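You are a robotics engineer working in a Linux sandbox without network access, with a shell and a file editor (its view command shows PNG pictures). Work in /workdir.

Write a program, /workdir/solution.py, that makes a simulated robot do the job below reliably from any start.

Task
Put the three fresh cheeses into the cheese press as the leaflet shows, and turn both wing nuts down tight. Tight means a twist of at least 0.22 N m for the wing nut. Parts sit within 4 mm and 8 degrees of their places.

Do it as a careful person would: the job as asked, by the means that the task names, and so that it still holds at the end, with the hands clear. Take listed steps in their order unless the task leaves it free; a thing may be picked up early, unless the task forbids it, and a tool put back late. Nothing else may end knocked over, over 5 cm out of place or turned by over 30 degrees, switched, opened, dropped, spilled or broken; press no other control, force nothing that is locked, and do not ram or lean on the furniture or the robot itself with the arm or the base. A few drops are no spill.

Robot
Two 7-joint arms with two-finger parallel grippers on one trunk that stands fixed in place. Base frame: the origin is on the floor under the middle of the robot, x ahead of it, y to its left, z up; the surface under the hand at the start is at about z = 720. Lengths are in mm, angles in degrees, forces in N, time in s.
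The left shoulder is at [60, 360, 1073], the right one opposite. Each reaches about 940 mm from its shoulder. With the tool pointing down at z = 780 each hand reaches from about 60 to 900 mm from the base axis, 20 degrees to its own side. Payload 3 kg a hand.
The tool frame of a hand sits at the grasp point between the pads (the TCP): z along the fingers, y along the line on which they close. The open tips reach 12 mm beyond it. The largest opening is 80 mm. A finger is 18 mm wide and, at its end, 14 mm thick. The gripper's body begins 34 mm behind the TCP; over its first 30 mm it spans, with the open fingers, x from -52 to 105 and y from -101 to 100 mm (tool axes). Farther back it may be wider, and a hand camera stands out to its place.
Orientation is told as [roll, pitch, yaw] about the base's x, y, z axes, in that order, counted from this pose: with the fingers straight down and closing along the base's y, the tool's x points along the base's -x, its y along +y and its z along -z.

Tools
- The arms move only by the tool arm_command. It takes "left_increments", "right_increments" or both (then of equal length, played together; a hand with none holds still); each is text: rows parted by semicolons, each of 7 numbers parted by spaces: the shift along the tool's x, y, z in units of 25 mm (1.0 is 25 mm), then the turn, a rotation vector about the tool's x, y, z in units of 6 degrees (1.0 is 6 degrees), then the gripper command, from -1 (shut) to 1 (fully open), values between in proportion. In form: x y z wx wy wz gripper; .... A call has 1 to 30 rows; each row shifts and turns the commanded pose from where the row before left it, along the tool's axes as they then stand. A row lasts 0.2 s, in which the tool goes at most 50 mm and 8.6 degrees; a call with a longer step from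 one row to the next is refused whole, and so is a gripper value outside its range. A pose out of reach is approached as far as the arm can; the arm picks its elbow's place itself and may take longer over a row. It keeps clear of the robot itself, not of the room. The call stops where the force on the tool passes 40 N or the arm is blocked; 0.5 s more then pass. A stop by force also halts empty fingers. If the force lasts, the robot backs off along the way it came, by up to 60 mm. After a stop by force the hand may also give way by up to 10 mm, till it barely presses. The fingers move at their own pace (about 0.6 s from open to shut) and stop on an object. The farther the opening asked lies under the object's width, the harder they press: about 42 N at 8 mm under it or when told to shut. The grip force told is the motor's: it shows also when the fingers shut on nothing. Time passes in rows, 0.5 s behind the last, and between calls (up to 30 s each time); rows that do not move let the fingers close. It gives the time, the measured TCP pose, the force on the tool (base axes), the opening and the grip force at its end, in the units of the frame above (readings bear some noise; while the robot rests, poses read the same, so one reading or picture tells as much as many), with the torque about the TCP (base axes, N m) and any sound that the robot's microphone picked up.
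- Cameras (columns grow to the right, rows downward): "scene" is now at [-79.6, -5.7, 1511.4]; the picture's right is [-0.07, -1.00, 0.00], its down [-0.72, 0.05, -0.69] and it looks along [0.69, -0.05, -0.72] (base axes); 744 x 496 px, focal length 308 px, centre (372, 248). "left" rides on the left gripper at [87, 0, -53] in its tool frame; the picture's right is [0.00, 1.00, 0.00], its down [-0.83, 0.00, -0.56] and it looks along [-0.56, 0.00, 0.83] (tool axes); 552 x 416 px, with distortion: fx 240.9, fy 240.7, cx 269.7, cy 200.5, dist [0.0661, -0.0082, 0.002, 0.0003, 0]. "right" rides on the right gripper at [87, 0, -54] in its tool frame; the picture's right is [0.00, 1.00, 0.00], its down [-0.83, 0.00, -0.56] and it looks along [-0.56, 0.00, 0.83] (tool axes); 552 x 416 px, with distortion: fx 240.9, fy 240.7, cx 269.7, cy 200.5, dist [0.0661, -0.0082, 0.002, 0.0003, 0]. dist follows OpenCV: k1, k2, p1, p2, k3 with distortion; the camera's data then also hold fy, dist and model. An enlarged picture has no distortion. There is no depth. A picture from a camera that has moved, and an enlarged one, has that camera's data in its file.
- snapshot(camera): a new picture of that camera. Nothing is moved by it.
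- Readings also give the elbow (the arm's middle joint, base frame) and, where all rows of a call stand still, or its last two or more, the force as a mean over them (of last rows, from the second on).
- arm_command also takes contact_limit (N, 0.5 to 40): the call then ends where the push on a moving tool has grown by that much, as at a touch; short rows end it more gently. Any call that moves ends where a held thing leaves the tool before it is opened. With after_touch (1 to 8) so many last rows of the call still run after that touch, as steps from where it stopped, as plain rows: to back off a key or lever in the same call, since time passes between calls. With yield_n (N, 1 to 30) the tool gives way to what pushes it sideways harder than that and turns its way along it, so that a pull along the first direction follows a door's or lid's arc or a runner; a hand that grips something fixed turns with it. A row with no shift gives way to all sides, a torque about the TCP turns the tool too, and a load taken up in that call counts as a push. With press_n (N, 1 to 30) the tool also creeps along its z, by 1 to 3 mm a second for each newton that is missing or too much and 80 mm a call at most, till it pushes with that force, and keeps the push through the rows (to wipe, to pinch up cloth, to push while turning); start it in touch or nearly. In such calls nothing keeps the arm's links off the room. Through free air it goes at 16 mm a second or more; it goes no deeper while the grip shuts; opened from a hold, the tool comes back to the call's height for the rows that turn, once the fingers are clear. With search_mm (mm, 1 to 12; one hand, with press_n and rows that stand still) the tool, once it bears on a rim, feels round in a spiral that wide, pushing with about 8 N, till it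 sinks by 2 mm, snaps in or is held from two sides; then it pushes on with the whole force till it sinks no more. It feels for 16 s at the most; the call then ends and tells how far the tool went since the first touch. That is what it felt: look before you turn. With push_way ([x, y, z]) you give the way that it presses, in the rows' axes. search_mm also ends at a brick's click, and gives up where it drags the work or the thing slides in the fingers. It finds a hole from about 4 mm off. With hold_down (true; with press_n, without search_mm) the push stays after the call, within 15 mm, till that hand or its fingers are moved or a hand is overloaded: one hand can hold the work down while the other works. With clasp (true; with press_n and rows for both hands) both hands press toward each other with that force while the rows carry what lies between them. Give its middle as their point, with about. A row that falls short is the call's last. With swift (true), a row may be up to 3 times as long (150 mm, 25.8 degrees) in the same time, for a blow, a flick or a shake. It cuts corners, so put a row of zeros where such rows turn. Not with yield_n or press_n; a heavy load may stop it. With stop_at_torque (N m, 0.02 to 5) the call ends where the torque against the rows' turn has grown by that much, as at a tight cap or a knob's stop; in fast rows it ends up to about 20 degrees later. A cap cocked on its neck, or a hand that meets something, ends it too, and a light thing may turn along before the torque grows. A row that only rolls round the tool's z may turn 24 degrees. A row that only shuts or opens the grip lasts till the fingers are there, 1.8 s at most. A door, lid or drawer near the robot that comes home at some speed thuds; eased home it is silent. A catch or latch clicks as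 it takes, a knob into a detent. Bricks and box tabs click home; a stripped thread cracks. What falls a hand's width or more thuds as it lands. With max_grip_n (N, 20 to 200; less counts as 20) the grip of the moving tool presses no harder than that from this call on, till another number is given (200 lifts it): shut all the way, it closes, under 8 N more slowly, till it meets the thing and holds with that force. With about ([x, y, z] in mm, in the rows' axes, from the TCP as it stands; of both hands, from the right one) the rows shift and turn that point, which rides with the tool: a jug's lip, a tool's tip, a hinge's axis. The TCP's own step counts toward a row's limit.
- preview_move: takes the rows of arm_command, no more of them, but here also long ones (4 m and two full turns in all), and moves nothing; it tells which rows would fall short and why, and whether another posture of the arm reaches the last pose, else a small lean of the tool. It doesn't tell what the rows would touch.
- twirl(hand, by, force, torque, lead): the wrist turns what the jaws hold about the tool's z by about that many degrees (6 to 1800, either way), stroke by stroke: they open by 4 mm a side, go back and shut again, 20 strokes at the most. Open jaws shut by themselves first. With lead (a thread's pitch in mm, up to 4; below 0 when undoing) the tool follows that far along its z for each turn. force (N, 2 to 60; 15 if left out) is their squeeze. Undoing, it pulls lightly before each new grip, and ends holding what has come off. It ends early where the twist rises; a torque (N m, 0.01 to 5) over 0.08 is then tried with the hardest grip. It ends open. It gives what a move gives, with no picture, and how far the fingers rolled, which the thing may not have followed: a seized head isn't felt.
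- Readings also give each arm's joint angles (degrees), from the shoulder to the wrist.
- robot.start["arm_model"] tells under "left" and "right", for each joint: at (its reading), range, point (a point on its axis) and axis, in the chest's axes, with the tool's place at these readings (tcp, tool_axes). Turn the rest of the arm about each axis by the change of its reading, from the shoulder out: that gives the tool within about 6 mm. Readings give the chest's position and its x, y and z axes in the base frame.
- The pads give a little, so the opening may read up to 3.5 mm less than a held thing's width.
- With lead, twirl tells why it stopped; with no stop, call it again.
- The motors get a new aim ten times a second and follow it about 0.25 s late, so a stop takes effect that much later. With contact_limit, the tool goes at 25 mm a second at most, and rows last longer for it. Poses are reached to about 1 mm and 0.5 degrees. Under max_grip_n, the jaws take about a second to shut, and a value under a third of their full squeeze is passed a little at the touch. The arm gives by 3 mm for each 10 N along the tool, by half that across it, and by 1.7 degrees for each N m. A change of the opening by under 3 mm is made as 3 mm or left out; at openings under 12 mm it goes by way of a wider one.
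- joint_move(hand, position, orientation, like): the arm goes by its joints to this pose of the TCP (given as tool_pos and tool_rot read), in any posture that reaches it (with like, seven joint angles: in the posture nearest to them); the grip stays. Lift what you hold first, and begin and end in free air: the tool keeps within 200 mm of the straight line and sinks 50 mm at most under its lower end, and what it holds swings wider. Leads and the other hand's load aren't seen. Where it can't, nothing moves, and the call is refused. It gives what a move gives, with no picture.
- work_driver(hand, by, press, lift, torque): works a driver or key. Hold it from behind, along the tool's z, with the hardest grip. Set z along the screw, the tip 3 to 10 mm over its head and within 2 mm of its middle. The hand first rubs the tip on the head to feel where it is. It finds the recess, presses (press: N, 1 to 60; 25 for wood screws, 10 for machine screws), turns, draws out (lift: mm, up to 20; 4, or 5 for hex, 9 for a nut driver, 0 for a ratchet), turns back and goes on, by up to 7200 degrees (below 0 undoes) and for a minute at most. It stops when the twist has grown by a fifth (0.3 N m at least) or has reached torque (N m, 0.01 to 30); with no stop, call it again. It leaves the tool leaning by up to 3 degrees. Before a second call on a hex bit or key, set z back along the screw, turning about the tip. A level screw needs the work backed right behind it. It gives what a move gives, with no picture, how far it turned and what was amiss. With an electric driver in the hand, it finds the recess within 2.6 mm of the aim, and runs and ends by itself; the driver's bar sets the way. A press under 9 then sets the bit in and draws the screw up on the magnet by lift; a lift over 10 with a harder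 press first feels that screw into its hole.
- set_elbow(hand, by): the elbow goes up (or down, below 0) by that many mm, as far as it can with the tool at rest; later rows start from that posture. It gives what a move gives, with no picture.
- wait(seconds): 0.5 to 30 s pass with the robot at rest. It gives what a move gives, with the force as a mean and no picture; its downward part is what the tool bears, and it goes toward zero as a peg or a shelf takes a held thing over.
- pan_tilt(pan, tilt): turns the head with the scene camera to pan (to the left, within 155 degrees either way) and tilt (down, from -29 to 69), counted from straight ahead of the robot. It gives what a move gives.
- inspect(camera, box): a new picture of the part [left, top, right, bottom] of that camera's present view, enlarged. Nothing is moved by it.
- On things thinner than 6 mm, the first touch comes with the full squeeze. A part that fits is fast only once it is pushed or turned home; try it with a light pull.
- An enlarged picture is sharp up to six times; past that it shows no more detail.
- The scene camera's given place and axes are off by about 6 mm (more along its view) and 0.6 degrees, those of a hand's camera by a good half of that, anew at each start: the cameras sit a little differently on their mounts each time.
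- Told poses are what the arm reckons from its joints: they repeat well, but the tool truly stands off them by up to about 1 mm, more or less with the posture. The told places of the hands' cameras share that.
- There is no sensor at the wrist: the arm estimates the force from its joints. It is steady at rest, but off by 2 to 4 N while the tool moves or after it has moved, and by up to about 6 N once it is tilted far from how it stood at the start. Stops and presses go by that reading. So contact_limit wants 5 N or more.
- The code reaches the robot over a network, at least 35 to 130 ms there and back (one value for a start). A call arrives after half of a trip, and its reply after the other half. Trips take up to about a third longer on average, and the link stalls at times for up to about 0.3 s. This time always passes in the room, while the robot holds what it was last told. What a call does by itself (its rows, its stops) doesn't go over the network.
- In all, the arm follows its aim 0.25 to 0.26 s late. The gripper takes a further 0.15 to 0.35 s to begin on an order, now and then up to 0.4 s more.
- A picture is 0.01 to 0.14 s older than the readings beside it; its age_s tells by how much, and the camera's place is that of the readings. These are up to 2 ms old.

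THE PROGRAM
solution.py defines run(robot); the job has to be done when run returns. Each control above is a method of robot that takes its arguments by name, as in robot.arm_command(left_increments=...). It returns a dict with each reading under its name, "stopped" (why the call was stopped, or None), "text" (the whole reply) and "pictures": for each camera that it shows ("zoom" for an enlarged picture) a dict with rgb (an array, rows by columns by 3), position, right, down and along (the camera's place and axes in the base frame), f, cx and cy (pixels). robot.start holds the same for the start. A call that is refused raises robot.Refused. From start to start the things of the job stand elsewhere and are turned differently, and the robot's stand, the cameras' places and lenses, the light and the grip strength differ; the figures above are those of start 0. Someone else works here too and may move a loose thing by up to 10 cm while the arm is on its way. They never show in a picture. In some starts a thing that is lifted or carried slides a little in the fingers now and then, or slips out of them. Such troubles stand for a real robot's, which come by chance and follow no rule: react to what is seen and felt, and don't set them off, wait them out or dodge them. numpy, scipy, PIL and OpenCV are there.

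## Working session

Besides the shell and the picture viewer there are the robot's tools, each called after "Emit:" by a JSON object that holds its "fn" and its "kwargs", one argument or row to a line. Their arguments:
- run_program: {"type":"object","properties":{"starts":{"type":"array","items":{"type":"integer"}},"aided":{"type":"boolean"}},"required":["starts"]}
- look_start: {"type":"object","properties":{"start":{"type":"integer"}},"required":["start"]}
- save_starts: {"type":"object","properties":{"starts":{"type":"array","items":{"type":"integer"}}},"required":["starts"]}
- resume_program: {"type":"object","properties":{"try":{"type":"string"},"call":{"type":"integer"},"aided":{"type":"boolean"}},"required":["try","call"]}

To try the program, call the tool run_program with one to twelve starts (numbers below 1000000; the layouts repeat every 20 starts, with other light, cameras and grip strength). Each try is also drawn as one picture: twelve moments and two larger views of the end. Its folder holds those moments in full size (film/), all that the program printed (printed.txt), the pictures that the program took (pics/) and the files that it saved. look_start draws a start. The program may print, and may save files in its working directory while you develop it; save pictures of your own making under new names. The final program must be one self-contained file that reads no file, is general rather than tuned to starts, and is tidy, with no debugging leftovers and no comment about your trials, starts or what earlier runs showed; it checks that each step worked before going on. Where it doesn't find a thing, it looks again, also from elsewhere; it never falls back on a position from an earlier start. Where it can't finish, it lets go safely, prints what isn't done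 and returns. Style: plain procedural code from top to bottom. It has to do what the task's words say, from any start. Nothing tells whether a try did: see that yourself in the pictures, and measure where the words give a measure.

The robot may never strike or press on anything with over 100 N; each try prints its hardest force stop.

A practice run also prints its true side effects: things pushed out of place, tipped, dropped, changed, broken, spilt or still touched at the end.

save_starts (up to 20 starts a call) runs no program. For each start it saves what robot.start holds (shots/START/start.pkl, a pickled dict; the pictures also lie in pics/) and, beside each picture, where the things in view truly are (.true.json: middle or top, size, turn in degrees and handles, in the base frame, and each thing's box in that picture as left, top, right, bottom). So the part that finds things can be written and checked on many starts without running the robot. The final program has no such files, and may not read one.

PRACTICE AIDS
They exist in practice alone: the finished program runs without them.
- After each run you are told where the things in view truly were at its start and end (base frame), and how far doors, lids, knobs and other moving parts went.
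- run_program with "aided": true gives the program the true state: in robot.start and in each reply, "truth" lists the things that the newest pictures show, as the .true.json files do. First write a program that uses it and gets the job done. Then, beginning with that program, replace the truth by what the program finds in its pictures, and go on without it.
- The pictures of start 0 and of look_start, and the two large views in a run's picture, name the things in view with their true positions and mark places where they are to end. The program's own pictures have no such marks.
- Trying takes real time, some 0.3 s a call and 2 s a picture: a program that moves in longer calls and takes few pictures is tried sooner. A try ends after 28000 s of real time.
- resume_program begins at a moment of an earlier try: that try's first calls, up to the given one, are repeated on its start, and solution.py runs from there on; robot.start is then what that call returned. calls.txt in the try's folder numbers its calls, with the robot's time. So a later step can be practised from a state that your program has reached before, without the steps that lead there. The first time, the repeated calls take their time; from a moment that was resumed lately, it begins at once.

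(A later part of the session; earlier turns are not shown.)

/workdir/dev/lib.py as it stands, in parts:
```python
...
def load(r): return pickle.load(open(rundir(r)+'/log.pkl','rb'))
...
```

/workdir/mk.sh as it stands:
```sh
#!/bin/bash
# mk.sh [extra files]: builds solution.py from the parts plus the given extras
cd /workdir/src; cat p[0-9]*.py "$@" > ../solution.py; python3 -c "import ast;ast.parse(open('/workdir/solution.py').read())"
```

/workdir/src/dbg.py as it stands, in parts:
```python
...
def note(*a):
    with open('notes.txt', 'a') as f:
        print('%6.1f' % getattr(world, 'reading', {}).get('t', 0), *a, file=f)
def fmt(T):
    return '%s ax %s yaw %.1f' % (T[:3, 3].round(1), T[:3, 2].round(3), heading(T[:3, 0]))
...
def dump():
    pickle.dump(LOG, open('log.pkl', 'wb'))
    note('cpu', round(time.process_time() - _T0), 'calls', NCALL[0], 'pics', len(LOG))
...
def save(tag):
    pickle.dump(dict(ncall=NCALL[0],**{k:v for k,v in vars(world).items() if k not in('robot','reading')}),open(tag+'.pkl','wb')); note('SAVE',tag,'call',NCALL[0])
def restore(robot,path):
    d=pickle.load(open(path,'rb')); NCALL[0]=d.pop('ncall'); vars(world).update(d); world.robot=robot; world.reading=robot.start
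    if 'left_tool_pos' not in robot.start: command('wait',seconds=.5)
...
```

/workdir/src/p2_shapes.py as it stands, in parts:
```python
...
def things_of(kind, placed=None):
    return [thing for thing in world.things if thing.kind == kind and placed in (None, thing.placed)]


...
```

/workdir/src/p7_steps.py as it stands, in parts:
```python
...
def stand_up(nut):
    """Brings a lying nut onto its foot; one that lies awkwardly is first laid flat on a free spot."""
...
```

```bash
cd /workdir/src; cat p6_handle.py p7_steps.py dbg.py e_a.py e_b.py; cat ../dev/lib.py ../dev/see.py
```

```text
# ---------------------------------------------------------------- choosing a grip
# A hold is the tool's pose in the frame of a part. A place is a seat on a base thing.

OPEN_BY, LET_GO_BY, STAND_OFF = 15, 10, 70


def make_place(base, offset, entry=0.0, floor=0.0, spin_step=15):
    """Above the seat, the part first meets the base at entry, and the fingers have to stay over floor."""
    return SimpleNamespace(base=base, offset=offset, entry=entry, floor=floor, spin_step=spin_step)


def seat(place):
    return place.base.pose @ place.offset


def cheapest_first(options):
    return sorted((option for option in options if np.isfinite(option[0])), key=lambda option: option[0])


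def pad_margin(hold, points):
    """How far inside the pads' outline some points of the part lie."""
    x, _, z = apply(inv(hold), points).T
    return np.min([9 - abs(x), z + 6, 12 - z, (18 - abs(x) - z) / 1.4])


@lru_cache(maxsize=None)
def holds(style):
    """The ways to hold a part, as (drawback, hold, width) with the best first."""
    across = turn(-90 * Z) @ DOWN
    found = []
    if style in ("mould", "cheese", "follower"):
        width, heights = {"mould": (60, (52, 40)), "cheese": (51, (37, 27)), "follower": (24, (35, 28))}[style]
        found = [(abs(tilt) / 80 + 0.8 * rank, shift(height * Z) @ turn(tilt * Y) @ DOWN, width)
                 for rank, height in enumerate(heights) for tilt in (0, 12, -12, 25, -25, 40, -40, 55, -55)]
    elif style in ("beam flat", "beam slanted"):
        found = [(abs(slant) / 12, shift((0, 47, 9)) @ turn(slant * Y) @ shift(5.5 * Z) @ across, 32 + abs(slant) // 6)
                 for slant in ((0,) if style == "beam flat" else (0, 8, -8, 16, -16, 24, -24))]
    elif style == "nut hub":
        found = [(0, shift(13.5 * Z) @ DOWN, 18)]
    elif style == "nut tips":
        for skew, tilt, x, z in product((0, 8, -8, 16, -16), (0, 20, -20, 45, -45, 55, -55, 67, -67, 90, -90, 115, -115),
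                                        (0, 3, -3, 6, -6), (2, 4.5, 7, 9)):
            hold = shift(14 * Z) @ turn(skew * Z) @ turn(tilt * X) @ across @ shift((-x, 0, -z))
            margin = pad_margin(hold, [(21, 0, 14), (-21, 0, 14)])
            found += [(3 * np.exp(-margin / 2) + abs(skew) / 25, hold, 40)] * bool(margin > 1)
    else:
        for skew, roll, z in product((0, 12, -12, 24, -24), (0, 12, -12, 24, -24, 40, -40), (5, 8, 11, 14)):
            hold = shift(7 * Z) @ turn((90 + roll) * Z) @ turn(skew * Y) @ turn(90 * Y) @ turn(90 * Z) @ DOWN @ shift(-z * Z)
            found.append((0.5 + (z - 5) / 7 + abs(skew) / 15 + abs(roll) / 50, hold, 15))
    return cheapest_first(found)


def release_pose(place, hold, width):
    """Where the tool lets go of a part: as near to its seat as the fingers get."""
    pose = seat(place) @ hold
    lowest = apply(pose, hand_skin(round(width + LET_GO_BY))[0])[:, 2].min() - seat(place)[2, 3]
    return shift(max(0, place.floor - lowest) * Z) @ pose


def ways_to_put(hand, hold, width, places, ignore=()):
    """(cost, place, hold) for each way to bring a part with this hold to one of the places."""
    spun = [(place, turn(spin * Z) @ hold) for place in places for spin in range(0, 360, place.spin_step)]
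    return cheapest_first((pose_cost(hand, release_pose(place, hold, width), width + LET_GO_BY, ignore)
                           + min(lean(place.offset), 25) / 25, place, hold) for place, hold in spun)


def ways_to_pick(hand, thing, hold, width):
    spun = [turn(spin * Z) @ hold for spin in range(0, 360, 180 if thing.kind in ("beam", "nut") else 15)]
    return cheapest_first((pose_cost(hand, thing.pose @ hold, width + OPEN_BY, [thing]), hold) for hold in spun)


def choose(things, styles, places):
    """The easiest (hand, thing, hold, width) with which one of the things gets to one of the places, or None."""
    starts, options = [], []
    for (drawback, hold, width), hand, thing in product([way for style in styles for way in holds(style)], HANDS, things):
        starts += [(drawback + cost, hand, thing, spun, width) for cost, spun in ways_to_pick(hand, thing, hold, width)[:2]]
    for cost, hand, thing, hold, width in cheapest_first(starts)[:150]:
        if len(options) > 8 and cost > options[4][0]:
            break
        options = cheapest_first(options + [
            (cost + put_cost, release_pose(place, last, width), hand, thing, hold, width)
            for put_cost, place, last in ways_to_put(hand, hold, width, places, [thing])[:1]])
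    for _, release, hand, thing, hold, width in options[:20]:
        pose = thing.pose @ hold
        park(OTHER[hand])
        if in_reach(hand, [shift(120 * Z) @ pose, pose, shift(120 * Z) @ release, release]):
            return hand, thing, hold, width
    return None


# ---------------------------------------------------------------- picking and putting

def squeeze_gently(hand, width):
    """Holds a cheese with a few newtons, so that it keeps no dent."""
    asked = width - 1.4
    for attempt in range(3):
        if attempt:
            set_jaws(hand, width + 4)
        set_jaws(hand, asked)
        squeeze = command("wait", seconds=0.8)[hand + "_finger_force"]
        if squeeze > 2.8:
            break
        asked -= (4 - squeeze) / 4.5


def grip(hand, thing, width):
    if thing.kind == "cheese":
        squeeze_gently(hand, width)
    else:
        set_jaws(hand, 0, 35)
        command("wait", seconds=0.8)
    if abs(opening(hand) - width) > 6 or not squeezing(hand):
        set_jaws(hand, width + OPEN_BY)
        move(hand, tool(hand) @ shift(-STAND_OFF * Z), 12)
        raise Trouble(f"the fingers have missed the {thing.kind}")
    grasp = inv(tool(hand)) @ thing.pose
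    if abs(grasp[1, 2]) < 0.1:
        grasp = turn_about(apply(grasp, HEIGHT[thing.kind] / 2 * Z),
                           turn_between(grasp[:3, 2], unit(grasp[:3, 2] * (1, 0, 1)))) @ grasp
        grasp[1, 3] = 0
    thing.hand, thing.grasp = hand, grasp


def fit_load(hand, views):
    """Measures how the held part sits in the fingers."""
    load, frame, fits = load_of(hand), tool(hand), []
    loose = load.kind == "nut" and abs(load.grasp[1, 1]) < 0.8
    spread = (2, 1, 2, 6, 6, 6) if loose else (2, 0.3, 2, 0.5, 4, 0.5)
    for sag, swing in product((0, 5, -5, 10), (0, 10, -10)):
        start = shift(-sag * Z) @ frame @ turn(swing * Y) @ load.grasp
        fits.append(refine(load.kind, start, views, spread, [load], axes=frame))
        if fits[0][1] > 0.6:
            break
    pose, score = max(fits, key=lambda fit: fit[1])
    if score > 0.25:
        load.pose, load.grasp = pose, inv(frame) @ pose
    return score


def look_at_load(hand):
    load = load_of(hand)
    if load.kind == "beam":
        views = [picture_of(hand, apply(tool(hand), (x, 0, -4)), radius) for x, radius in ((80, 16), (30, 200))]
    else:
        views = [picture_of(hand, middle(load.kind, load.pose) - 10 * Z, RADIUS[load.kind] + 15)]
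    fit_load(hand, views)
    return views[0]


def pick(things, styles, places):
    """Lifts the thing that is easiest to bring to one of the places; returns the hand, or None if none is."""
    for _ in range(4):
        choice = choose(things, styles, places)
        if choice is None:
            return None
        hand, thing, hold, width = choice
        kind, expected = thing.kind, thing.pose
        set_jaws(hand, width + OPEN_BY)
        travel(hand, expected @ hold @ shift(-STAND_OFF * Z))
        examine(thing, [picture_of(hand, middle(kind, expected), RADIUS[kind] + 20)])
        pose = thing.pose @ hold
        change = inv(expected @ hold) @ pose
        if norm(change[:3, 3]) < 10 and norm(turn_of(change)) < 8 \
                and np.isfinite(pose_cost(hand, pose, opening(hand), [thing], -0.7)):
            break
    else:
        raise Trouble(f"the {kind} is seen differently at each look")
    move(hand, pose @ shift(-30 * Z), 15)
    settle(hand, pose @ shift(-25 * Z))
    if move(hand, pose, 2.5, contact_limit=6) and norm((tool(hand) - pose)[:3, 3]) > 3:
        move(hand, pose @ shift(-STAND_OFF * Z), 15)
        raise Trouble(f"the fingers meet something on their way to the {kind}")
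    grip(hand, thing, width)
    move(hand, shift(50 * Z) @ tool(hand), 12)
    check_load(hand)
    look_at_load(hand)
    return hand


def fit_base(base, view):
    """Corrects the place of the bed or a mould by a close picture."""
    starts = [base.pose, slide(base.kind, [base.pose], view, 8)[0][1]]
    pose, score = max((refine(base.kind, start, [view], level(2, 0.05), [base]) for start in starts),
                      key=lambda fit: fit[1])
    if score > 0.2:
        base.pose = pose
    return score


def fit_rods(views, spread):
    """Corrects the place of the bed by close pictures of its rods."""
    bed = the("bed")
    pose, score = refine("rods", bed.pose, views, spread, [bed])
    if score > 0.4:
        move_bed(pose)
    return score


def line_up(hand, place, hold):
    """Holds the part just over its place; returns the pose in which to let go of it."""
    load = load_of(hand)
    spin = hold @ load.grasp

    def poses():
        held = spin @ inv(load.grasp)
        return shift((place.entry + 9) * Z) @ seat(place) @ held, release_pose(place, held, opening(hand))

    onto_rods = place.base.kind == "bed" and load.kind != "mould"
    if onto_rods and load.kind == "beam":
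        travel(hand, shift(place.base.pose[:3, :3] @ (-40, 0, -26)) @ poses()[0])
        fit_rods([picture_of(hand, apply(place.base.pose, (0, y, ROD_TOP - 8)), 14) for y in RODS],
                 (2, 2, 1, 0.001, 0.001, 0.5))
        move(hand, shift(28 * Z) @ tool(hand), 10)
    travel(hand, poses()[0])
    for _ in range(3):
        view = look_at_load(hand)
        if onto_rods:
            fit_rods([view], level(1, 0.001))
        elif place.base.kind != "board":
            fit_base(place.base, view)
        hover, release = poses()
        change = inv(tool(hand)) @ hover
        settle(hand, hover)
        if norm(change[:3, 3]) < 2 and norm(turn_of(change)) < 2:
            break
    return release


def let_go(hand):
    load_of(hand).hand = None
    set_jaws(hand, min(80, opening(hand) + LET_GO_BY))
    command("wait", seconds=0.5)
    move(hand, shift(60 * Z) @ tool(hand), 12)


def way_to(hand, places):
    """The easiest (place, hold) that the arm reaches with what it holds, or None."""
    for _, place, hold in ways_to_put(hand, inv(load_of(hand).grasp), opening(hand), places)[:12]:
        hover = shift((place.entry + 9) * Z) @ seat(place) @ hold
        if in_reach(hand, route(hand, hover) + [release_pose(place, hold, opening(hand))]):
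            return place, hold
    return None


def put(hand, places):
    """Lowers the held part onto the easiest of the places and lets go; returns whether it has."""
    load = load_of(hand)
    for _ in range(3):
        way = way_to(hand, places)
        if way is None:
            break
        release = line_up(hand, *way)
        hover, expected = tool(hand), release @ load.grasp
        move(hand, release, 2.5, contact_limit=7)
        check_load(hand)
        if way[0].base.kind != "board":
            look_at_load(hand)
        if load.pose[2, 3] - expected[2, 3] < 3.5 or way[0].base.kind == "board":
            let_go(hand)
            load.pose = respin(load.kind, seat(way[0]), load.pose)
            return True
        move(hand, hover, 5)
    return False


def sits_right(hand, thing):
    """Whether a picture shows the thing on its seat."""
    view = picture_of(hand, middle(thing.kind, thing.pose), RADIUS[thing.kind] + 20)
    pose, score = refine(thing.kind, thing.pose, [view], (2, 2, 2, 4, 4, 4), [thing])
    return score > 0.35 and norm((pose - thing.pose)[:3, 3]) < 4 and lean(pose) < 6


def free_spots(thing):
    """The best few free spots, in the board's frame: roomy ones that both hands reach."""
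    board, spots = the("board"), []
    rows = (-160,) if thing.kind == "beam" else (-165, -70, 0, 70) if thing.kind == "nut" else (-70, -35, 0, 35, 70)
    for x, y in product(rows, range(-380, 381, 20)):
        offset = shift((x, y, 0 if x < -140 else 12 if x < 20 and y < -130 else 10))
        pose = board.pose @ offset
        points = apply(pose, (fixed_edges("beam") if thing.kind == "beam" else ring(30, 0))[:, :3] * (1, 1, 0) + 6 * Z)
        room = gaps_around(points + 12 * Z, [thing, board])[1:].min(initial=40)
        if gaps_around(points, [thing]).min() > 3 and room > 12 and norm((pose - thing.pose)[:2, 3]) > 15:
            far = max(norm(pose[:2, 3] - SHOULDER[hand][:2]) for hand in HANDS)
            spots.append((far / 5 - min(room, 40), offset))
    return [offset for _, offset in cheapest_first(spots)[:12:4]]


def free_places(thing):
    step = 180 if thing.kind == "beam" else 15
    return [make_place(the("board"), spot, floor=2, spin_step=step) for spot in free_spots(thing)]


# ---------------------------------------------------------------- the steps of the leaflet

def beyond_reach(bed):
    """By how much the farther rod stands too far for a hand that points straight down."""
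    return max(norm((apply(bed, RODS[1] * SIDE[hand] * Y) - SHOULDER[hand])[:2]) for hand in HANDS) - 785


def draw_bed_near():
    """Slides the empty bed a little on its board, if a rod is out of reach."""
    bed = the("bed")
    if beyond_reach(bed.pose) < 3:
        return
    rim = np.vstack([outline([(48, 148, z), (-48, 148, z), (-48, -148, z), (48, -148, z)], 5) for z in (8, 20, 32)])
    options = []
    for x, y, yaw in product(range(0, -41, -5), range(-30, 31, 10), range(-10, 11, 2)):
        goal = shift((x, y, 0)) @ bed.pose @ turn(yaw * Z)
        way = norm((goal - world.bed_start)[:2, 3])
        if way < 42 and gaps_around(apply(goal, rim[:, :3]), [bed]).min() > 5:
            options.append((max(beyond_reach(goal), -5) + way / 6 + abs(yaw) / 3, goal))
    grips = cheapest_first((pose_cost(hand, bed.pose @ hold, 30), hand, hold) for hand in HANDS
                           for hold in (shift((-39.5, 0, BED_TOP + 8)) @ turn(yaw * Z) @ DOWN for yaw in (90, -90)))
    if not options or not grips:
        raise Trouble("the bed cannot be drawn within reach")
    goal, (_, hand, hold) = cheapest_first(options)[0][1], grips[0]
    park(OTHER[hand])
    set_jaws(hand, 30)
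    travel(hand, shift(30 * Z) @ bed.pose @ hold)
    fit_base(bed, picture_of(hand, apply(bed.pose, BED_TOP * Z), 70))
    move(hand, bed.pose @ hold, 4, contact_limit=8)
    set_jaws(hand, 0)
    move(hand, goal @ inv(bed.pose) @ tool(hand), 2.5)
    set_jaws(hand, 28)
    move(hand, shift(60 * Z) @ tool(hand), 12)
    bed.pose = goal
    find_bed_again()


def place_for(kind, y):
    """The seat of a mould, a cheese or a follower, at a recess."""
    bed = the("bed")
    if kind == "mould":
        return make_place(bed, shift((0, y, RECESS_FLOOR)), BED_TOP - RECESS_FLOOR)
    mould = min(things_of("mould"), key=lambda mould: norm(mould.pose[:3, 3] - apply(bed.pose, y * Y)))
    height = MOULD_FLOOR + HEIGHT["cheese"] * (kind == "follower")
    return make_place(mould, shift(height * Z), HEIGHT["mould"] - height, HEIGHT["mould"] - height + 2.5)


def set_aside(hand):
    if not put(hand, free_places(load_of(hand))):
        raise Trouble(f"the {hand} hand finds no place for what it holds")


def put_in(kind, y):
    """Brings a mould, a cheese or a follower to a recess, by way of a free spot if need be."""
    for _ in range(4):
        places, loose = [place_for(kind, y)], things_of(kind, False)
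        hand = pick(loose, [kind], places)
        if hand:
            part = load_of(hand)
            if put(hand, places):
                part.placed = True
                return sits_right(hand, part)
        else:
            hand = pick(loose, [kind], free_places(loose[0]))
        if hand is None:
            break
        set_aside(hand)
    raise Trouble(f"no {kind} can be brought to its place")


def study(nut):
    """Measures a loose nut from two sides."""
    centre = middle("nut", nut.pose)
    hand = min(HANDS, key=lambda hand: norm(centre - SHOULDER[hand]))
    park(OTHER[hand])
    inward = heading(SHOULDER[hand] - centre)
    examine(nut, [look(hand, centre, 38, 160, Z + 0.65 * bearing(inward + side)) for side in (50, -50)])


def stand_up(nut):
    """Brings a lying nut onto its foot; one that lies awkwardly is first laid flat on a free spot."""
    board = the("board")
    for _ in range(6):
        study(nut)
        if lean(nut.pose) < 8:
            return
        spot = free_spots(nut)[0]
        standing = [make_place(board, spot @ shift(9 * np.sin(np.radians(tip)) * Z) @ turn(tip * Y), spin_step=15)
                    for tip in (0, 12, 24)]
        lying = [make_place(board, spot @ shift(9.5 * Z) @ turn(yaw * Z) @ turn(90 * X) @ shift(-7 * Z), floor=-8, spin_step=180)
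                 for yaw in (-120, -90, -60)]
        hand = pick([nut], ["nut tips"], standing)
        if hand and put(hand, standing):
            continue
        hand = hand or pick([nut], ["nut tips", "nut ends"], lying)
        if not (hand and put(hand, lying)):
            break
    raise Trouble("a nut cannot be stood on its foot")


# ================= development aids
import pickle, time, os
np.set_printoptions(precision=2, suppress=True, linewidth=200)
LOG = []
_T0 = time.process_time()
np.set_printoptions(legacy='1.25')
def note(*a):
    with open('notes.txt', 'a') as f:
        print('%6.1f' % getattr(world, 'reading', {}).get('t', 0), *a, file=f)
def fmt(T):
    return '%s ax %s yaw %.1f' % (T[:3, 3].round(1), T[:3, 2].round(3), heading(T[:3, 0]))
def show(h, tag=''):
    r = world.reading
    note(tag, h, r[h+'_tool_pos'], r[h+'_tool_rot'], 'F', r[h+'_wrist_force'], 'M', r[h+'_moment'], 'w', r[h+'_gripper_width'], r[h+'_finger_force'], 'q', np.round(r[h+'_joint angles']))
_command = command
NCALL = [0]
def command(name, **a):
    r = _command(name, **a)
    NCALL[0] += 1
    if r.get('stopped'): note('  STOP', name, r['stopped'][:110])
    if 'truth' in r and r.get('pictures'): world.truth = r['truth']
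    return r
_make_view = make_view
def make_view(picture, pose):
    v = _make_view(picture, pose); v.raw = {k: picture[k] for k in ('f', 'cx', 'cy')}; return v
_picture_of = picture_of
def picture_of(camera, point, radius):
    v = _picture_of(camera, point, radius)
    v.index = len(LOG)
    LOG.append(dict(v.raw, png=cv2.imencode('.png', v.rgb)[1], pose=v.pose, hands=v.hands, camera=camera, point=np.array(point), radius=radius,
                    truth=getattr(world, 'truth', None), t=world.reading['t'], things=[(t.kind, t.pose.copy(), t.placed, t.hand) for t in world.things], mount=world.mount[camera]))
    return v
def dump():
    pickle.dump(LOG, open('log.pkl', 'wb'))
    note('cpu', round(time.process_time() - _T0), 'calls', NCALL[0], 'pics', len(LOG))
def true_of(name):
    return [t for t in getattr(world, 'truth', []) if name in t['name']]
NAME={'bed':'bed','beam':'beam','board':'draining','leaflet':'leaflet','mould':'mould','cheese':'fresh','follower':'follower','nut':'nut'}
def terr(kind,pose):
    c=middle(kind,pose); ts=true_of(NAME[kind])
    if not ts: return ''
    t=min(ts,key=lambda t:norm(c[:2]-t['centre'][:2])); return 'ERR %s tilt %.1f/%s'%((c-t['centre']).round(1),lean(pose),t.get('tilt'))
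def traced(name, fn):
    f=globals()[name]
    def g(*a,**k):
        pre=fn[0](*a,**k) if isinstance(fn,tuple) else None
        r=f(*a,**k)
        note(name, fn[1](pre,r,*a,**k) if isinstance(fn,tuple) else fn(r,*a,**k))
        return r
    globals()[name]=g
def dd(a,b):
    c=inv(a)@b; return '%s %s'%((b-a)[:3,3].round(1),turn_of(b@inv(a)).round(1))
traced('examine',(lambda t,v:t.pose.copy(),lambda p,r,t,v:'%s #%d %.2f d %s %s'%(t.kind,v[0].index,r,dd(p,t.pose),terr(t.kind,t.pose))))
traced('fit_load',(lambda h,v:load_of(h).pose.copy(),lambda p,r,h,v:'#%d %.2f d %s %s'%(v[0].index,r,dd(p,load_of(h).pose),terr(load_of(h).kind,load_of(h).pose))))
traced('fit_base',(lambda t,v:t.pose.copy(),lambda p,r,t,v:'%s %.2f d %s %s'%(t.kind,r,dd(p,t.pose),terr(t.kind,t.pose))))
traced('choose',lambda r,t,st,p:'%s none'%st if r is None else '%s %s %s at %s hold %s %.0f w %s %s cpu %.0f'%(st,r[0],r[1].kind,r[1].pose[:3,3].round(),r[2][:3,3].round(),180-lean(r[2]),r[3],att(r[0],r[1].pose@r[2]),time.process_time()-_T0))
traced('grip',lambda r,h,t,w:'%.1f %.1f'%(opening(h),world.reading[h+'_finger_force']))
traced('line_up',lambda r,h,p,o:att(h,r))
traced('sits_right',lambda r,h,t:'%s %s'%(r,terr(t.kind,t.pose)))
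def save(tag):
    pickle.dump(dict(ncall=NCALL[0],**{k:v for k,v in vars(world).items() if k not in('robot','reading')}),open(tag+'.pkl','wb')); note('SAVE',tag,'call',NCALL[0])
def restore(robot,path):
    d=pickle.load(open(path,'rb')); NCALL[0]=d.pop('ncall'); vars(world).update(d); world.robot=robot; world.reading=robot.start
    if 'left_tool_pos' not in robot.start: command('wait',seconds=.5)
def att(h,p):
    s,y,r=attitude(h,p); return 'sw %.0f,%.0f roll %.0f'%(s[0],s[1],r)
traced('fit_rods',(lambda v,s:the('bed').pose.copy(),lambda p,r,v,s:'%.2f d %s'%(r,dd(p,the('bed').pose))))
def run(robot):
    begin(robot)
    try:
        for h in HANDS: park(h)
        for h in HANDS: calibrate(h)
        find_press(); survey()
        save('s0')
        world.bed_start=the('bed').pose
        note('beyond',beyond_reach(the('bed').pose)); draw_bed_near(); note('beyond',beyond_reach(the('bed').pose),terr('bed',the('bed').pose))
        for kind in ('mould','cheese','follower'):
            for y in (-78,78,0): put_in(kind,y)
            save(kind)
        for h in HANDS: park(h)
        save('parked')
    except Trouble as e: print(e)
    finally:
        dump()
def run(robot):
    restore(robot,'/workdir/runs/016_start0/over.pkl')
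    try:
        bed=the('bed'); beam=the('beam'); hand=beam.hand
        place=make_place('beam',bed,shift(112*Z),32,-20)
        put(hand,[place]); beam.placed=True
        sits_right(hand,beam)
        save('beam')
        for nut in things_of('nut'):
            c=middle('nut',nut.pose)
            vs=[look('right',c,38,150,d) for d in (np.array([-.6,0,1]),np.array([0,.6,1]))]
            examine(nut,vs); note(fmt(nut.pose),nut.pose[:3,0])
        save('nuts')
    except Trouble as e: print(e)
    finally:
        dump()
import glob,pickle,sys
for _f in sorted(glob.glob('/workdir/src/p[0-9]*.py')): exec(compile(open(_f).read(),_f,'exec'))
np.set_printoptions(precision=2,suppress=True,linewidth=200)
world.things=[]; world.table=720.; world.middle=shift((770,0,720))
def rundir(r):
    return sorted(glob.glob(f'/workdir/runs/{r}*'))[0]
def load(r): return pickle.load(open(rundir(r)+'/log.pkl','rb'))
def rgb(p): return cv2.imdecode(p['png'],1)
def toview(p):
    v=make_view(dict(p,rgb=rgb(p)),p['pose']); v.hands=p['hands']; return v
def gain(im): return np.clip(im*(240/np.percentile(im,99.5)),0,255).astype(np.uint8)
def draw(im,v,kind,pose,col=(255,0,255),ignore=()):
    e=facing_edges(kind,pose,v)
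    for q in project(v,apply(pose,e[:,:3])):
        if np.abs(q).max()<2000: cv2.circle(im,tuple(int(z) for z in np.round(q*16)),18,col,-1,cv2.LINE_AA,4)
def mont(ims,cols,out='/workdir/a.png',size=(400,300),labels=None):
    o=[cv2.resize(im,size,interpolation=cv2.INTER_AREA) for im in ims]
    for im,l in zip(o,labels or []): cv2.putText(im,str(l),(4,16),0,.5,(255,255,0),1,cv2.LINE_AA)
    while len(o)%cols: o.append(np.zeros_like(o[0]))
    cv2.imwrite(out,np.vstack([np.hstack(o[i:i+cols]) for i in range(0,len(o),cols)])[:,:,::-1])
def fmt(T): return '%s ax %s yaw %.1f' % (T[:3, 3].round(1), T[:3, 2].round(3), heading(T[:3, 0]))
def state(r,tag):
    d=pickle.load(open(rundir(r)+'/'+tag+'.pkl','rb')); vars(world).update(d)
# see.py run "indices" cols [width] [overlay]
from lib import *
L=load(sys.argv[1]); n=len(L); idx=list(eval(sys.argv[2])); w=int(sys.argv[4]) if len(sys.argv)>4 else 400
ims=[]
for i in idx:
    im=gain(rgb(L[i]))
    if len(sys.argv)>5:
        v=toview(L[i])
        for k,pose,pl,h in L[min(i+1,n-1)]['things'] if sys.argv[5]=='n' else L[i]['things']: draw(im,v,k,pose)
    ims.append(im)
mont(ims,int(sys.argv[3]),size=(w,w*3//4),labels=['%d %s %.0f'%(i,L[i]['camera'][0],L[i]['t']) for i in idx])
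```

View /workdir/start0/pics/000_scene.png

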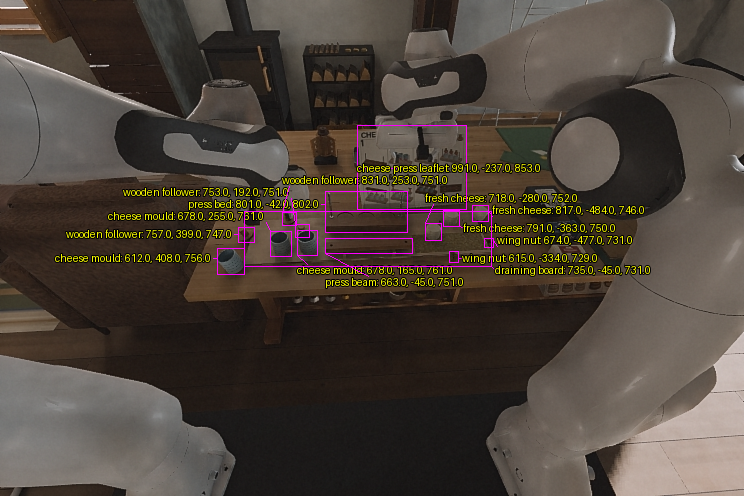

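```bash
cd /workdir; ls runs/002_start0/pics runs/003_start0/pics | head -50; ls runs/017_start0; cat runs/017_start0/notes.txt; tail -5 runs/017_start0/calls.txt | cut -c1-200
```

```text
runs/002_start0/pics:
000_left.json
000_left.png
000_right.json
000_right.png
000_scene.json
000_scene.png
003_scene.json
003_scene.png
004_zoom.json
004_zoom.png
005_zoom.json
005_zoom.png
006_zoom.json
006_zoom.png
007_zoom.json
007_zoom.png
009_right.json
009_right.png
010_zoom.json
010_zoom.png

runs/003_start0/pics:
000_left.json
000_left.png
000_right.json
000_right.png
000_scene.json
000_scene.png
003_zoom.json
003_zoom.png
006_zoom.json
006_zoom.png
008_zoom.json
008_zoom.png
011_zoom.json
011_zoom.png
013_zoom.json
013_zoom.png
015_zoom.json
015_zoom.png
018_zoom.json
018_zoom.png
020_zoom.json
020_zoom.png
023_zoom.json
023_zoom.png
025_zoom.json
025_zoom.png
027_zoom.json
beam.pkl
calls.txt
film
film.png
log.pkl
notes.txt
nuts.pkl
pics
printed.txt
solution.py
 507.4 fit_rods 0.85 d [ 0.5 -0.9  1.2] [0. 0. 0.]
 510.1 fit_load #2 0.77 d [ 0.1 -0.4 -0.3] [ 0.  -0.1 -0. ] ERR [ 0.  -0.5 -0.9] tilt 0.0/0
 510.1 fit_rods 0.67 d [ 0.4  0.3 -0. ] [ 0. -0.  0.]
 511.0 line_up sw -0,-0 roll 25
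 515.2 fit_load #4 0.68 d [-0.1 -0.2  0.3] [-0.2  0.  -0.1] ERR [-0.  -1.3 -0.6] tilt 0.2/0
 519.5 sits_right True ERR [-0.3 -1.   1.2] tilt 0.0/0
 519.5 SAVE beam call 385
 527.4 examine nut #7 0.63 d [ 0.2  0.7 -2.9] [ 2.  11.   2.7] ERR [-0.4 -0.2  1.5] tilt 81.9/80
 527.4 [ 674.4 -488.   731. ] ax [-0.07  0.99  0.14] yaw -176.7 [-0.99 -0.06 -0.11]
 534.1 examine nut #9 0.79 d [-1.9 -0.  -8.9] [  9.9 -24.2   4.2] ERR [-0.1  0.  -0.9] tilt 90.8/90
 534.1 [ 615.1 -345.   728.3] ax [-0.03  1.   -0.01] yaw -178.3 [-0.94 -0.03 -0.34]
 534.1 SAVE nuts call 397
 534.1 cpu 1 calls 397 pics 11
393 531.0 s arm_command
394 531.0 s inspect
395 531.1 s preview_move
396 534.1 s arm_command
397 534.1 s inspect
```

View /workdir/runs/002_start0/pics/010_zoom.png

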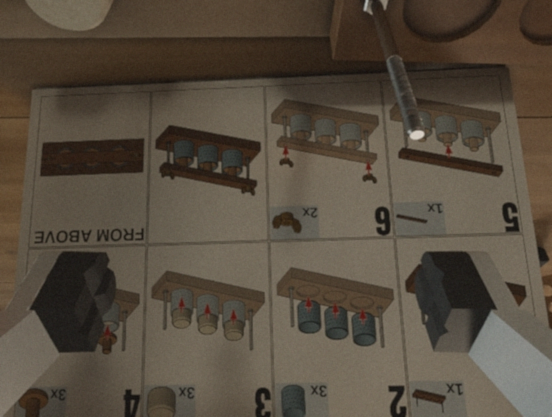

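View /workdir/runs/017_start0/film.png

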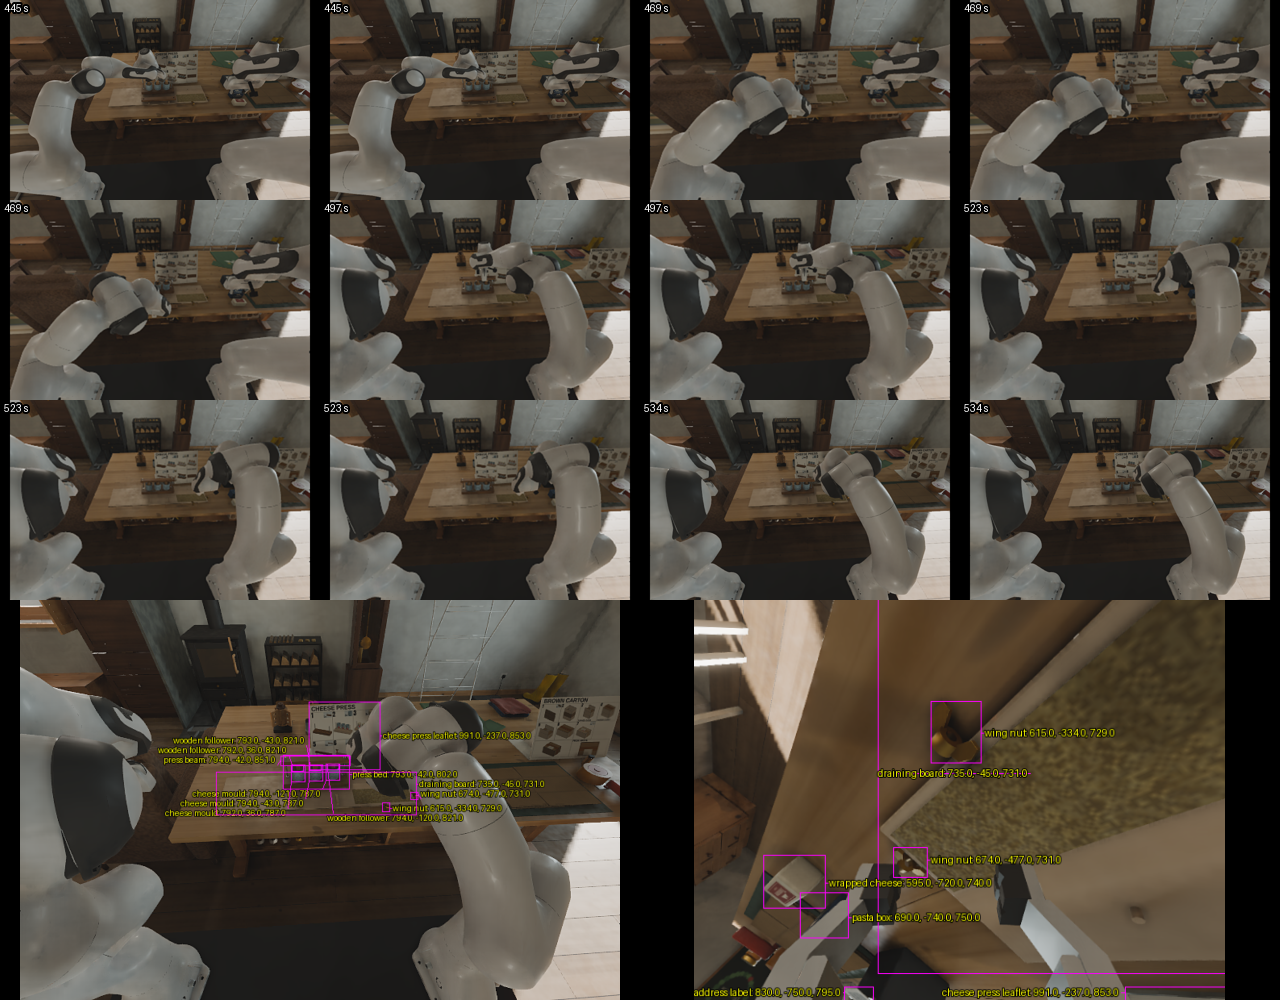

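```bash
cd /workdir; cat > src/e_c.py <<'EOF'
def run(robot):
    restore(robot,'/workdir/runs/017_start0/nuts.pkl')
    try:
        for i,nut in enumerate(things_of('nut')):
            stand_up(nut); note('UP',fmt(nut.pose))
            save('up%d'%i)
    except Trouble as e: print(e); note('TROUBLE',e)
    finally:
        dump()
EOF
./mk.sh dbg.py e_c.py
```

```text
(no output)
```

Emit:
{"fn": "resume_program", "kwargs": {
  "try": "017_start0",
  "call": 397,
  "aided": true
}}

```text
start 0: the program ran to its end; ended at 797 s after 173 calls; force stops 0; side effects: press nut is still touched; picture: runs/018_start0/film.png
truly, at the start (base frame, mm): press bed middle [801.0, -42.0, 802.0], turned 88.0 degrees; cheese mould middle [678.0, 165.0, 761.0], turned -90.0 degrees; fresh cheese middle [718.0, -280.0, 752.0], turned -79.0 degrees; wooden follower middle [753.0, 192.0, 751.0], turned -100.0 degrees; cheese mould middle [678.0, 255.0, 761.0], turned -90.0 degrees; fresh cheese middle [817.0, -484.0, 746.0], turned 15.0 degrees; wooden follower middle [831.0, 253.0, 751.0], turned -169.0 degrees; cheese mould middle [612.0, 408.0, 756.0], turned 75.0 degrees; fresh cheese middle [791.0, -363.0, 750.0], turned -157.0 degrees; wooden follower middle [757.0, 399.0, 747.0], turned 70.0 degrees; press beam middle [663.0, -45.0, 751.0], turned -90.0 degrees; wing nut middle [615.0, -334.0, 729.0], turned -179.0 degrees; wing nut middle [674.0, -477.0, 731.0], turned -177.0 degrees; draining board middle [735.0, -45.0, 731.0], turned -90.0 degrees; cheese press leaflet middle [991.0, -237.0, 853.0], turned -86.0 degrees
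truly, at the end (base frame, mm): press bed middle [793.0, -42.0, 802.0], turned 90.0 degrees; cheese mould middle [794.0, -121.0, 787.0], turned 162.0 degrees; wooden follower middle [792.0, 36.0, 821.0], turned -145.0 degrees; cheese mould middle [794.0, -43.0, 787.0], turned -77.0 degrees; wooden follower middle [793.0, -43.0, 821.0], turned 160.0 degrees; cheese mould middle [792.0, 36.0, 787.0], turned -21.0 degrees; wooden follower middle [794.0, -120.0, 821.0], turned -51.0 degrees; press beam middle [794.0, -42.0, 851.0], turned -90.0 degrees; wing nut middle [578.0, -63.0, 809.0], turned -168.0 degrees; wing nut middle [567.0, -6.0, 731.0], turned 92.0 degrees; draining board middle [735.0, -45.0, 731.0], turned -90.0 degrees; cheese press leaflet middle [991.0, -237.0, 853.0], turned -86.0 degrees
a nut is not where it was
```

```bash
cd /workdir/dev; cat ../runs/018_start0/notes.txt; python3 -c "
import pickle;print(len(pickle.load(open('../runs/018_start0/log.pkl','rb'))))"
```

```text
 542.1 examine nut #0 0.73 d [ 0.2 -0.8 -2.1] [ 1.3  5.2 -0. ] ERR [-0.1 -1.  -0.3] tilt 80.3/80
 542.1 choose ['nut tips'] right nut at [ 675. -489.  729.] hold [-0.  9. 15.] 45 w 40 sw -35,-3 roll 59 cpu 3
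 551.0 examine nut #2 0.77 d [-0.1  0.5 -0. ] [ 0.2  0.  -0.7] ERR [-0.1 -0.5 -0.3] tilt 80.1/80
 561.9 grip 40.7 33.1
 563.6 fit_load #3 0.74 d [ 0.6 -0.6  0.1] [ 0.3  0.  -0.1] ERR [ 0.7 -0.3  0.1] tilt 79.8/80
 569.4 fit_load #4 0.74 d [0.4 0.2 0.7] [ 0.4 -0.4  0.4] ERR [ 0.5 -0.2  0.4] tilt 23.4/24
 572.7 line_up sw -0,-20 roll -80
 585.7 examine nut #5 0.81 d [-1.9  0.4 -3.3] [-17.5 -19.4 -87.4] ERR [ 0.4 -0.2  0.3] tilt 0.9/0
 585.7 UP [567.6  -6.1 720.3] ax [-0.01 -0.01  1.  ] yaw 91.9
 585.7 SAVE up0 call 434
 592.8 examine nut #7 0.84 d [-0.3 -0.2  0.4] [ 0.5  0.1 -0.7] ERR [-0.4 -0.1 -0.4] tilt 90.2/90
 592.8 choose ['nut tips'] none
 592.8 choose ['nut tips', 'nut ends'] right nut at [ 615. -345.  729.] hold [ 0. 11.  7.] 90 w 15 sw 0,-20 roll -46 cpu 7
 600.2 examine nut #9 0.75 d [ 0.7  0.  -0. ] [0.2 0.3 0.6] ERR [ 0.2 -0.1 -0.4] tilt 90.1/90
 614.9 grip 13.3 34.1
 616.6 fit_load #10 0.76 d [ 0.2 -0.7  0.7] [-1.1  0.2 -0.6] ERR [ 0.4 -0.8  0.5] tilt 91.1/91
 622.0 fit_load #11 0.74 d [-0.2 -0.4 -0.2] [0.2 0.4 0.2] ERR [-0.1 -0.4 -0.3] tilt 89.7/90
 625.2 line_up sw -0,1 roll 4
 644.3 examine nut #12 0.85 d [-3.7 -4.8 -1.2] [ 18.1  -2.6 -15.4] ERR [-0.7 -0.4 -0.7] tilt 90.3/90
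 644.3 choose ['nut tips'] none
 653.9 choose ['nut tips', 'nut ends'] right nut at [572.  89. 728.] hold [-2. 11.  7.] 90 w 15 sw 6,-2 roll -12 cpu 13
 660.5 examine nut #14 0.73 d [0.9 0.2 0. ] [ 0.1 -0.1  1. ] ERR [ 0.2 -0.4 -0.7] tilt 90.4/90
 674.9 grip 13.6 30.0
 676.7 fit_load #15 0.78 d [ 0.2 -0.1  0.9] [-3.2 -2.2  1.5] ERR [-0.2 -0.2  0.4] tilt 93.2/93
 680.4 fit_load #16 0.73 d [ 0.1 -0.4  0.1] [-0.3 -0.6 -0.9] ERR [-0.1 -0.1  0. ] tilt 90.5/90
 683.5 line_up sw -9,3 roll 18
 694.8 examine nut #17 0.82 d [-1.5  2.  -0.2] [-18.8  -1.2   5.2] ERR [-0.1 -0.6  0.3] tilt 90.2/90
 694.8 choose ['nut tips'] none
 694.8 choose ['nut tips', 'nut ends'] right nut at [ 576. -104.  729.] hold [0. 8. 7.] 90 w 15 sw -19,-2 roll 24 cpu 18
 704.2 examine nut #19 0.82 d [ 0.6 -0.1 -0.1] [-0.1  0.3  0. ] ERR [ 0.5 -0.7  0.3] tilt 89.9/90
 718.9 grip 13.5 31.3
 720.7 fit_load #20 0.79 d [-0.2  1.  -1. ] [0.5 0.4 1.4] ERR [ 0.3 -0.1 -0.5] tilt 89.5/90
 724.4 fit_load #21 0.75 d [-0.1  0.4 -0.8] [ 0.4  0.4 -0. ] ERR [-0.   0.  -0.9] tilt 89.5/90
 727.6 line_up sw -1,-0 roll 2
 746.9 examine nut #22 0.80 d [-2.9  3.5 -1.4] [-18.4  -1.8   9.3] ERR [-0.1  0.2 -0.9] tilt 90.1/90
 746.9 choose ['nut tips'] none
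 755.1 choose ['nut tips', 'nut ends'] right nut at [573.  97. 728.] hold [0. 8. 7.] 90 w 15 sw -18,-3 roll 13 cpu 22
 761.9 examine nut #24 0.81 d [ 0.8 -0.  -0. ] [ 0.2  0.3 -0.2] ERR [ 0.7  0.2 -0.9] tilt 89.9/90
 774.3 grip 13.6 29.1
 776.0 fit_load #25 0.77 d [-0.2 -0.1  0. ] [ 0.3 -0.8  0.4] ERR [ 0.3 -0.4 -0.6] tilt 90.8/91
 780.0 fit_load #26 0.77 d [ 0.7  0.3 -0.1] [0.8 1.3 1.5] ERR [ 0.2 -0.5  0.2] tilt 88.4/90
 783.2 fit_load #27 0.77 d [-0.1  0.3 -0.1] [ 0.4  0.1 -0.1] ERR [-0.2  0.5 -0.6] tilt 89.8/92
 786.3 line_up sw -1,-0 roll -12
 797.2 TROUBLE a nut is not where it was
 797.2 cpu 23 calls 570 pics 30
30
```

```bash
cd /workdir/dev; cat u1.py u2.py | head -70; python3 - <<'EOF'
from lib import *
F=pickle.load(open('fixed.pkl','rb')); print(type(F), list(F.keys())[:3] if isinstance(F,dict) else len(F))
k=list(F.keys())[0]; print(F[k] if not isinstance(F[k],dict) else F[k].keys())
C=pickle.load(open('cands.pkl','rb')); print(type(C), list(C.keys())[:3] if isinstance(C,dict) else len(C))
EOF
python3 see.py 018 "[4,5,7,9,10,11,12,14,25,27,28,29]" 4 320
```

```text
from lib import *
from multiprocessing import Pool
F=pickle.load(open('fixed.pkl','rb')); C=pickle.load(open('cands.pkl','rb'))
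def flat(p,z): return shift((*p[:2,3],z))@turn(heading(p[:3,0])*Z)
def setup(r,dx=0):
    bed,beam,board,leaf=F[r]
    world.things=[make_thing(k,flat(p,z)) for k,p,z in zip(('bed','beam','board','leaflet'),F[r],(730,742,720,720))]
    world.middle=the('board').pose
    the('bed').pose=the('bed').pose@shift(-dx*X)
    world.things+=[make_thing(c['kind'],c['q']) for c in C if c['r']==r and c['k']<PARTS[c['kind']]]
def job(a):
    r,dx=a; setup(r,dx); bed=the('bed'); o=r[-3:]+' %2d'%dx; M={}
    for kind in ('mould','cheese','follower'):
        o+=' |'
        for i in (0,2,1):
            place=make_place(bed,shift((0,RECESSES[i],RECESS_FLOOR)),6) if kind=='mould' else make_place(M[i],shift((MOULD_FLOOR+40*(kind=='follower'))*Z))
            for h in HANDS:
                b=cheapest_first((d+w[0],hold) for d,hold in holds(kind)[:9+9*0] for w in ways_to_put(h,kind,hold,[place])[:1])
                o+=' %4.1f'%b[0][0] if b else '    -'
            o+=','
            t=make_thing(kind,seat(place)); world.things.append(t); M.setdefault(i,t)
    return o
if __name__=='__main__':
    with Pool(2) as p:
        for o in p.imap(job,[(r,0) for r in F]+[(r,dx) for r in F if r[-3:] in('007','104','110','118') for dx in (20,35)]): print(o)
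from lib import *
L=load('016'); state('016','over')
beam=the('beam'); bed=the('bed')
def at(i):
    v=toview(L[i]); T=inv(v.hands[1][0]); beam.pose=T@beam.grasp; return v,T
print('grasp',fmt(beam.grasp))
for idx in ((4,),(4,5,7),(8,),(9,8)):
    vs=[at(i)[0] for i in idx]; v,T=at(idx[0])
    for sp in ((3,.3,3,.5,6,.5),(3,.3,1,.1,2,.3)):
        p,s=refine('beam',beam.pose,vs,sp,[beam],axes=T); g=inv(T)@p
        print(idx,'%.2f'%s,(g-beam.grasp)[:3,3],turn_of(g@inv(beam.grasp)),'hole',apply(g,(0,-128,18)),apply(g,(0,128,18)))
vs={i:at(i)[0] for i in (4,5,6,7,8)}
def edges_for(p,v):
    T=inv(v.hands[1][0]); beam.pose=T@beam.grasp
    return seen_edges('rods',p,v,[bed])
ims=[]
for idx in ((6,7),(8,),(6,7,8)):
    p,s=fit_edges(edges_for,bed.pose,bed.pose[:3,3],[vs[i] for i in idx],(2,2,1,.001,.001,.5),FINE)
    print(idx,'%.2f'%s,[apply(p,(0,y,144))-apply(bed.pose,(0,y,144)) for y in RODS],[len(edges_for(p,vs[i])) for i in idx])
for i in (5,6,7,8):
    v,T=at(i); im=gain(v.rgb); draw(im,v,'rods',p,(0,255,0)); draw(im,v,'beam',beam.pose); ims.append(im)
mont(ims,2,size=(700,525))
<class 'dict'> ['007', '008_start101', '008_start102']
(array([[  1.  ,   0.03,   0.  , 800.88],
       [ -0.03,   1.  ,  -0.  , -42.57],
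       [ -0.  ,   0.  ,   1.  , 731.68],
       [  0.  ,   0.  ,   0.  ,   1.  ]]), array([[  1.  ,  -0.01,   0.  , 663.01],
       [  0.01,   1.  ,   0.  , -45.66],
       [ -0.  ,  -0.  ,   1.  , 742.15],
       [  0.  ,   0.  ,   0.  ,   1.  ]]), array([[  1.  ,  -0.01,   0.  , 734.81],
       [  0.01,   1.  ,  -0.  , -45.66],
       [ -0.  ,   0.  ,   1.  , 719.08],
       [  0.  ,   0.  ,   0.  ,   1.  ]]), array([[   1.  ,   -0.04,    0.02,  995.42],
       [   0.04,    1.  ,    0.01, -237.48],
       [  -0.02,   -0.01,    1.  ,  720.23],
       [   0.  ,    0.  ,    0.  ,    1.  ]]))
<class 'list'> 283
```

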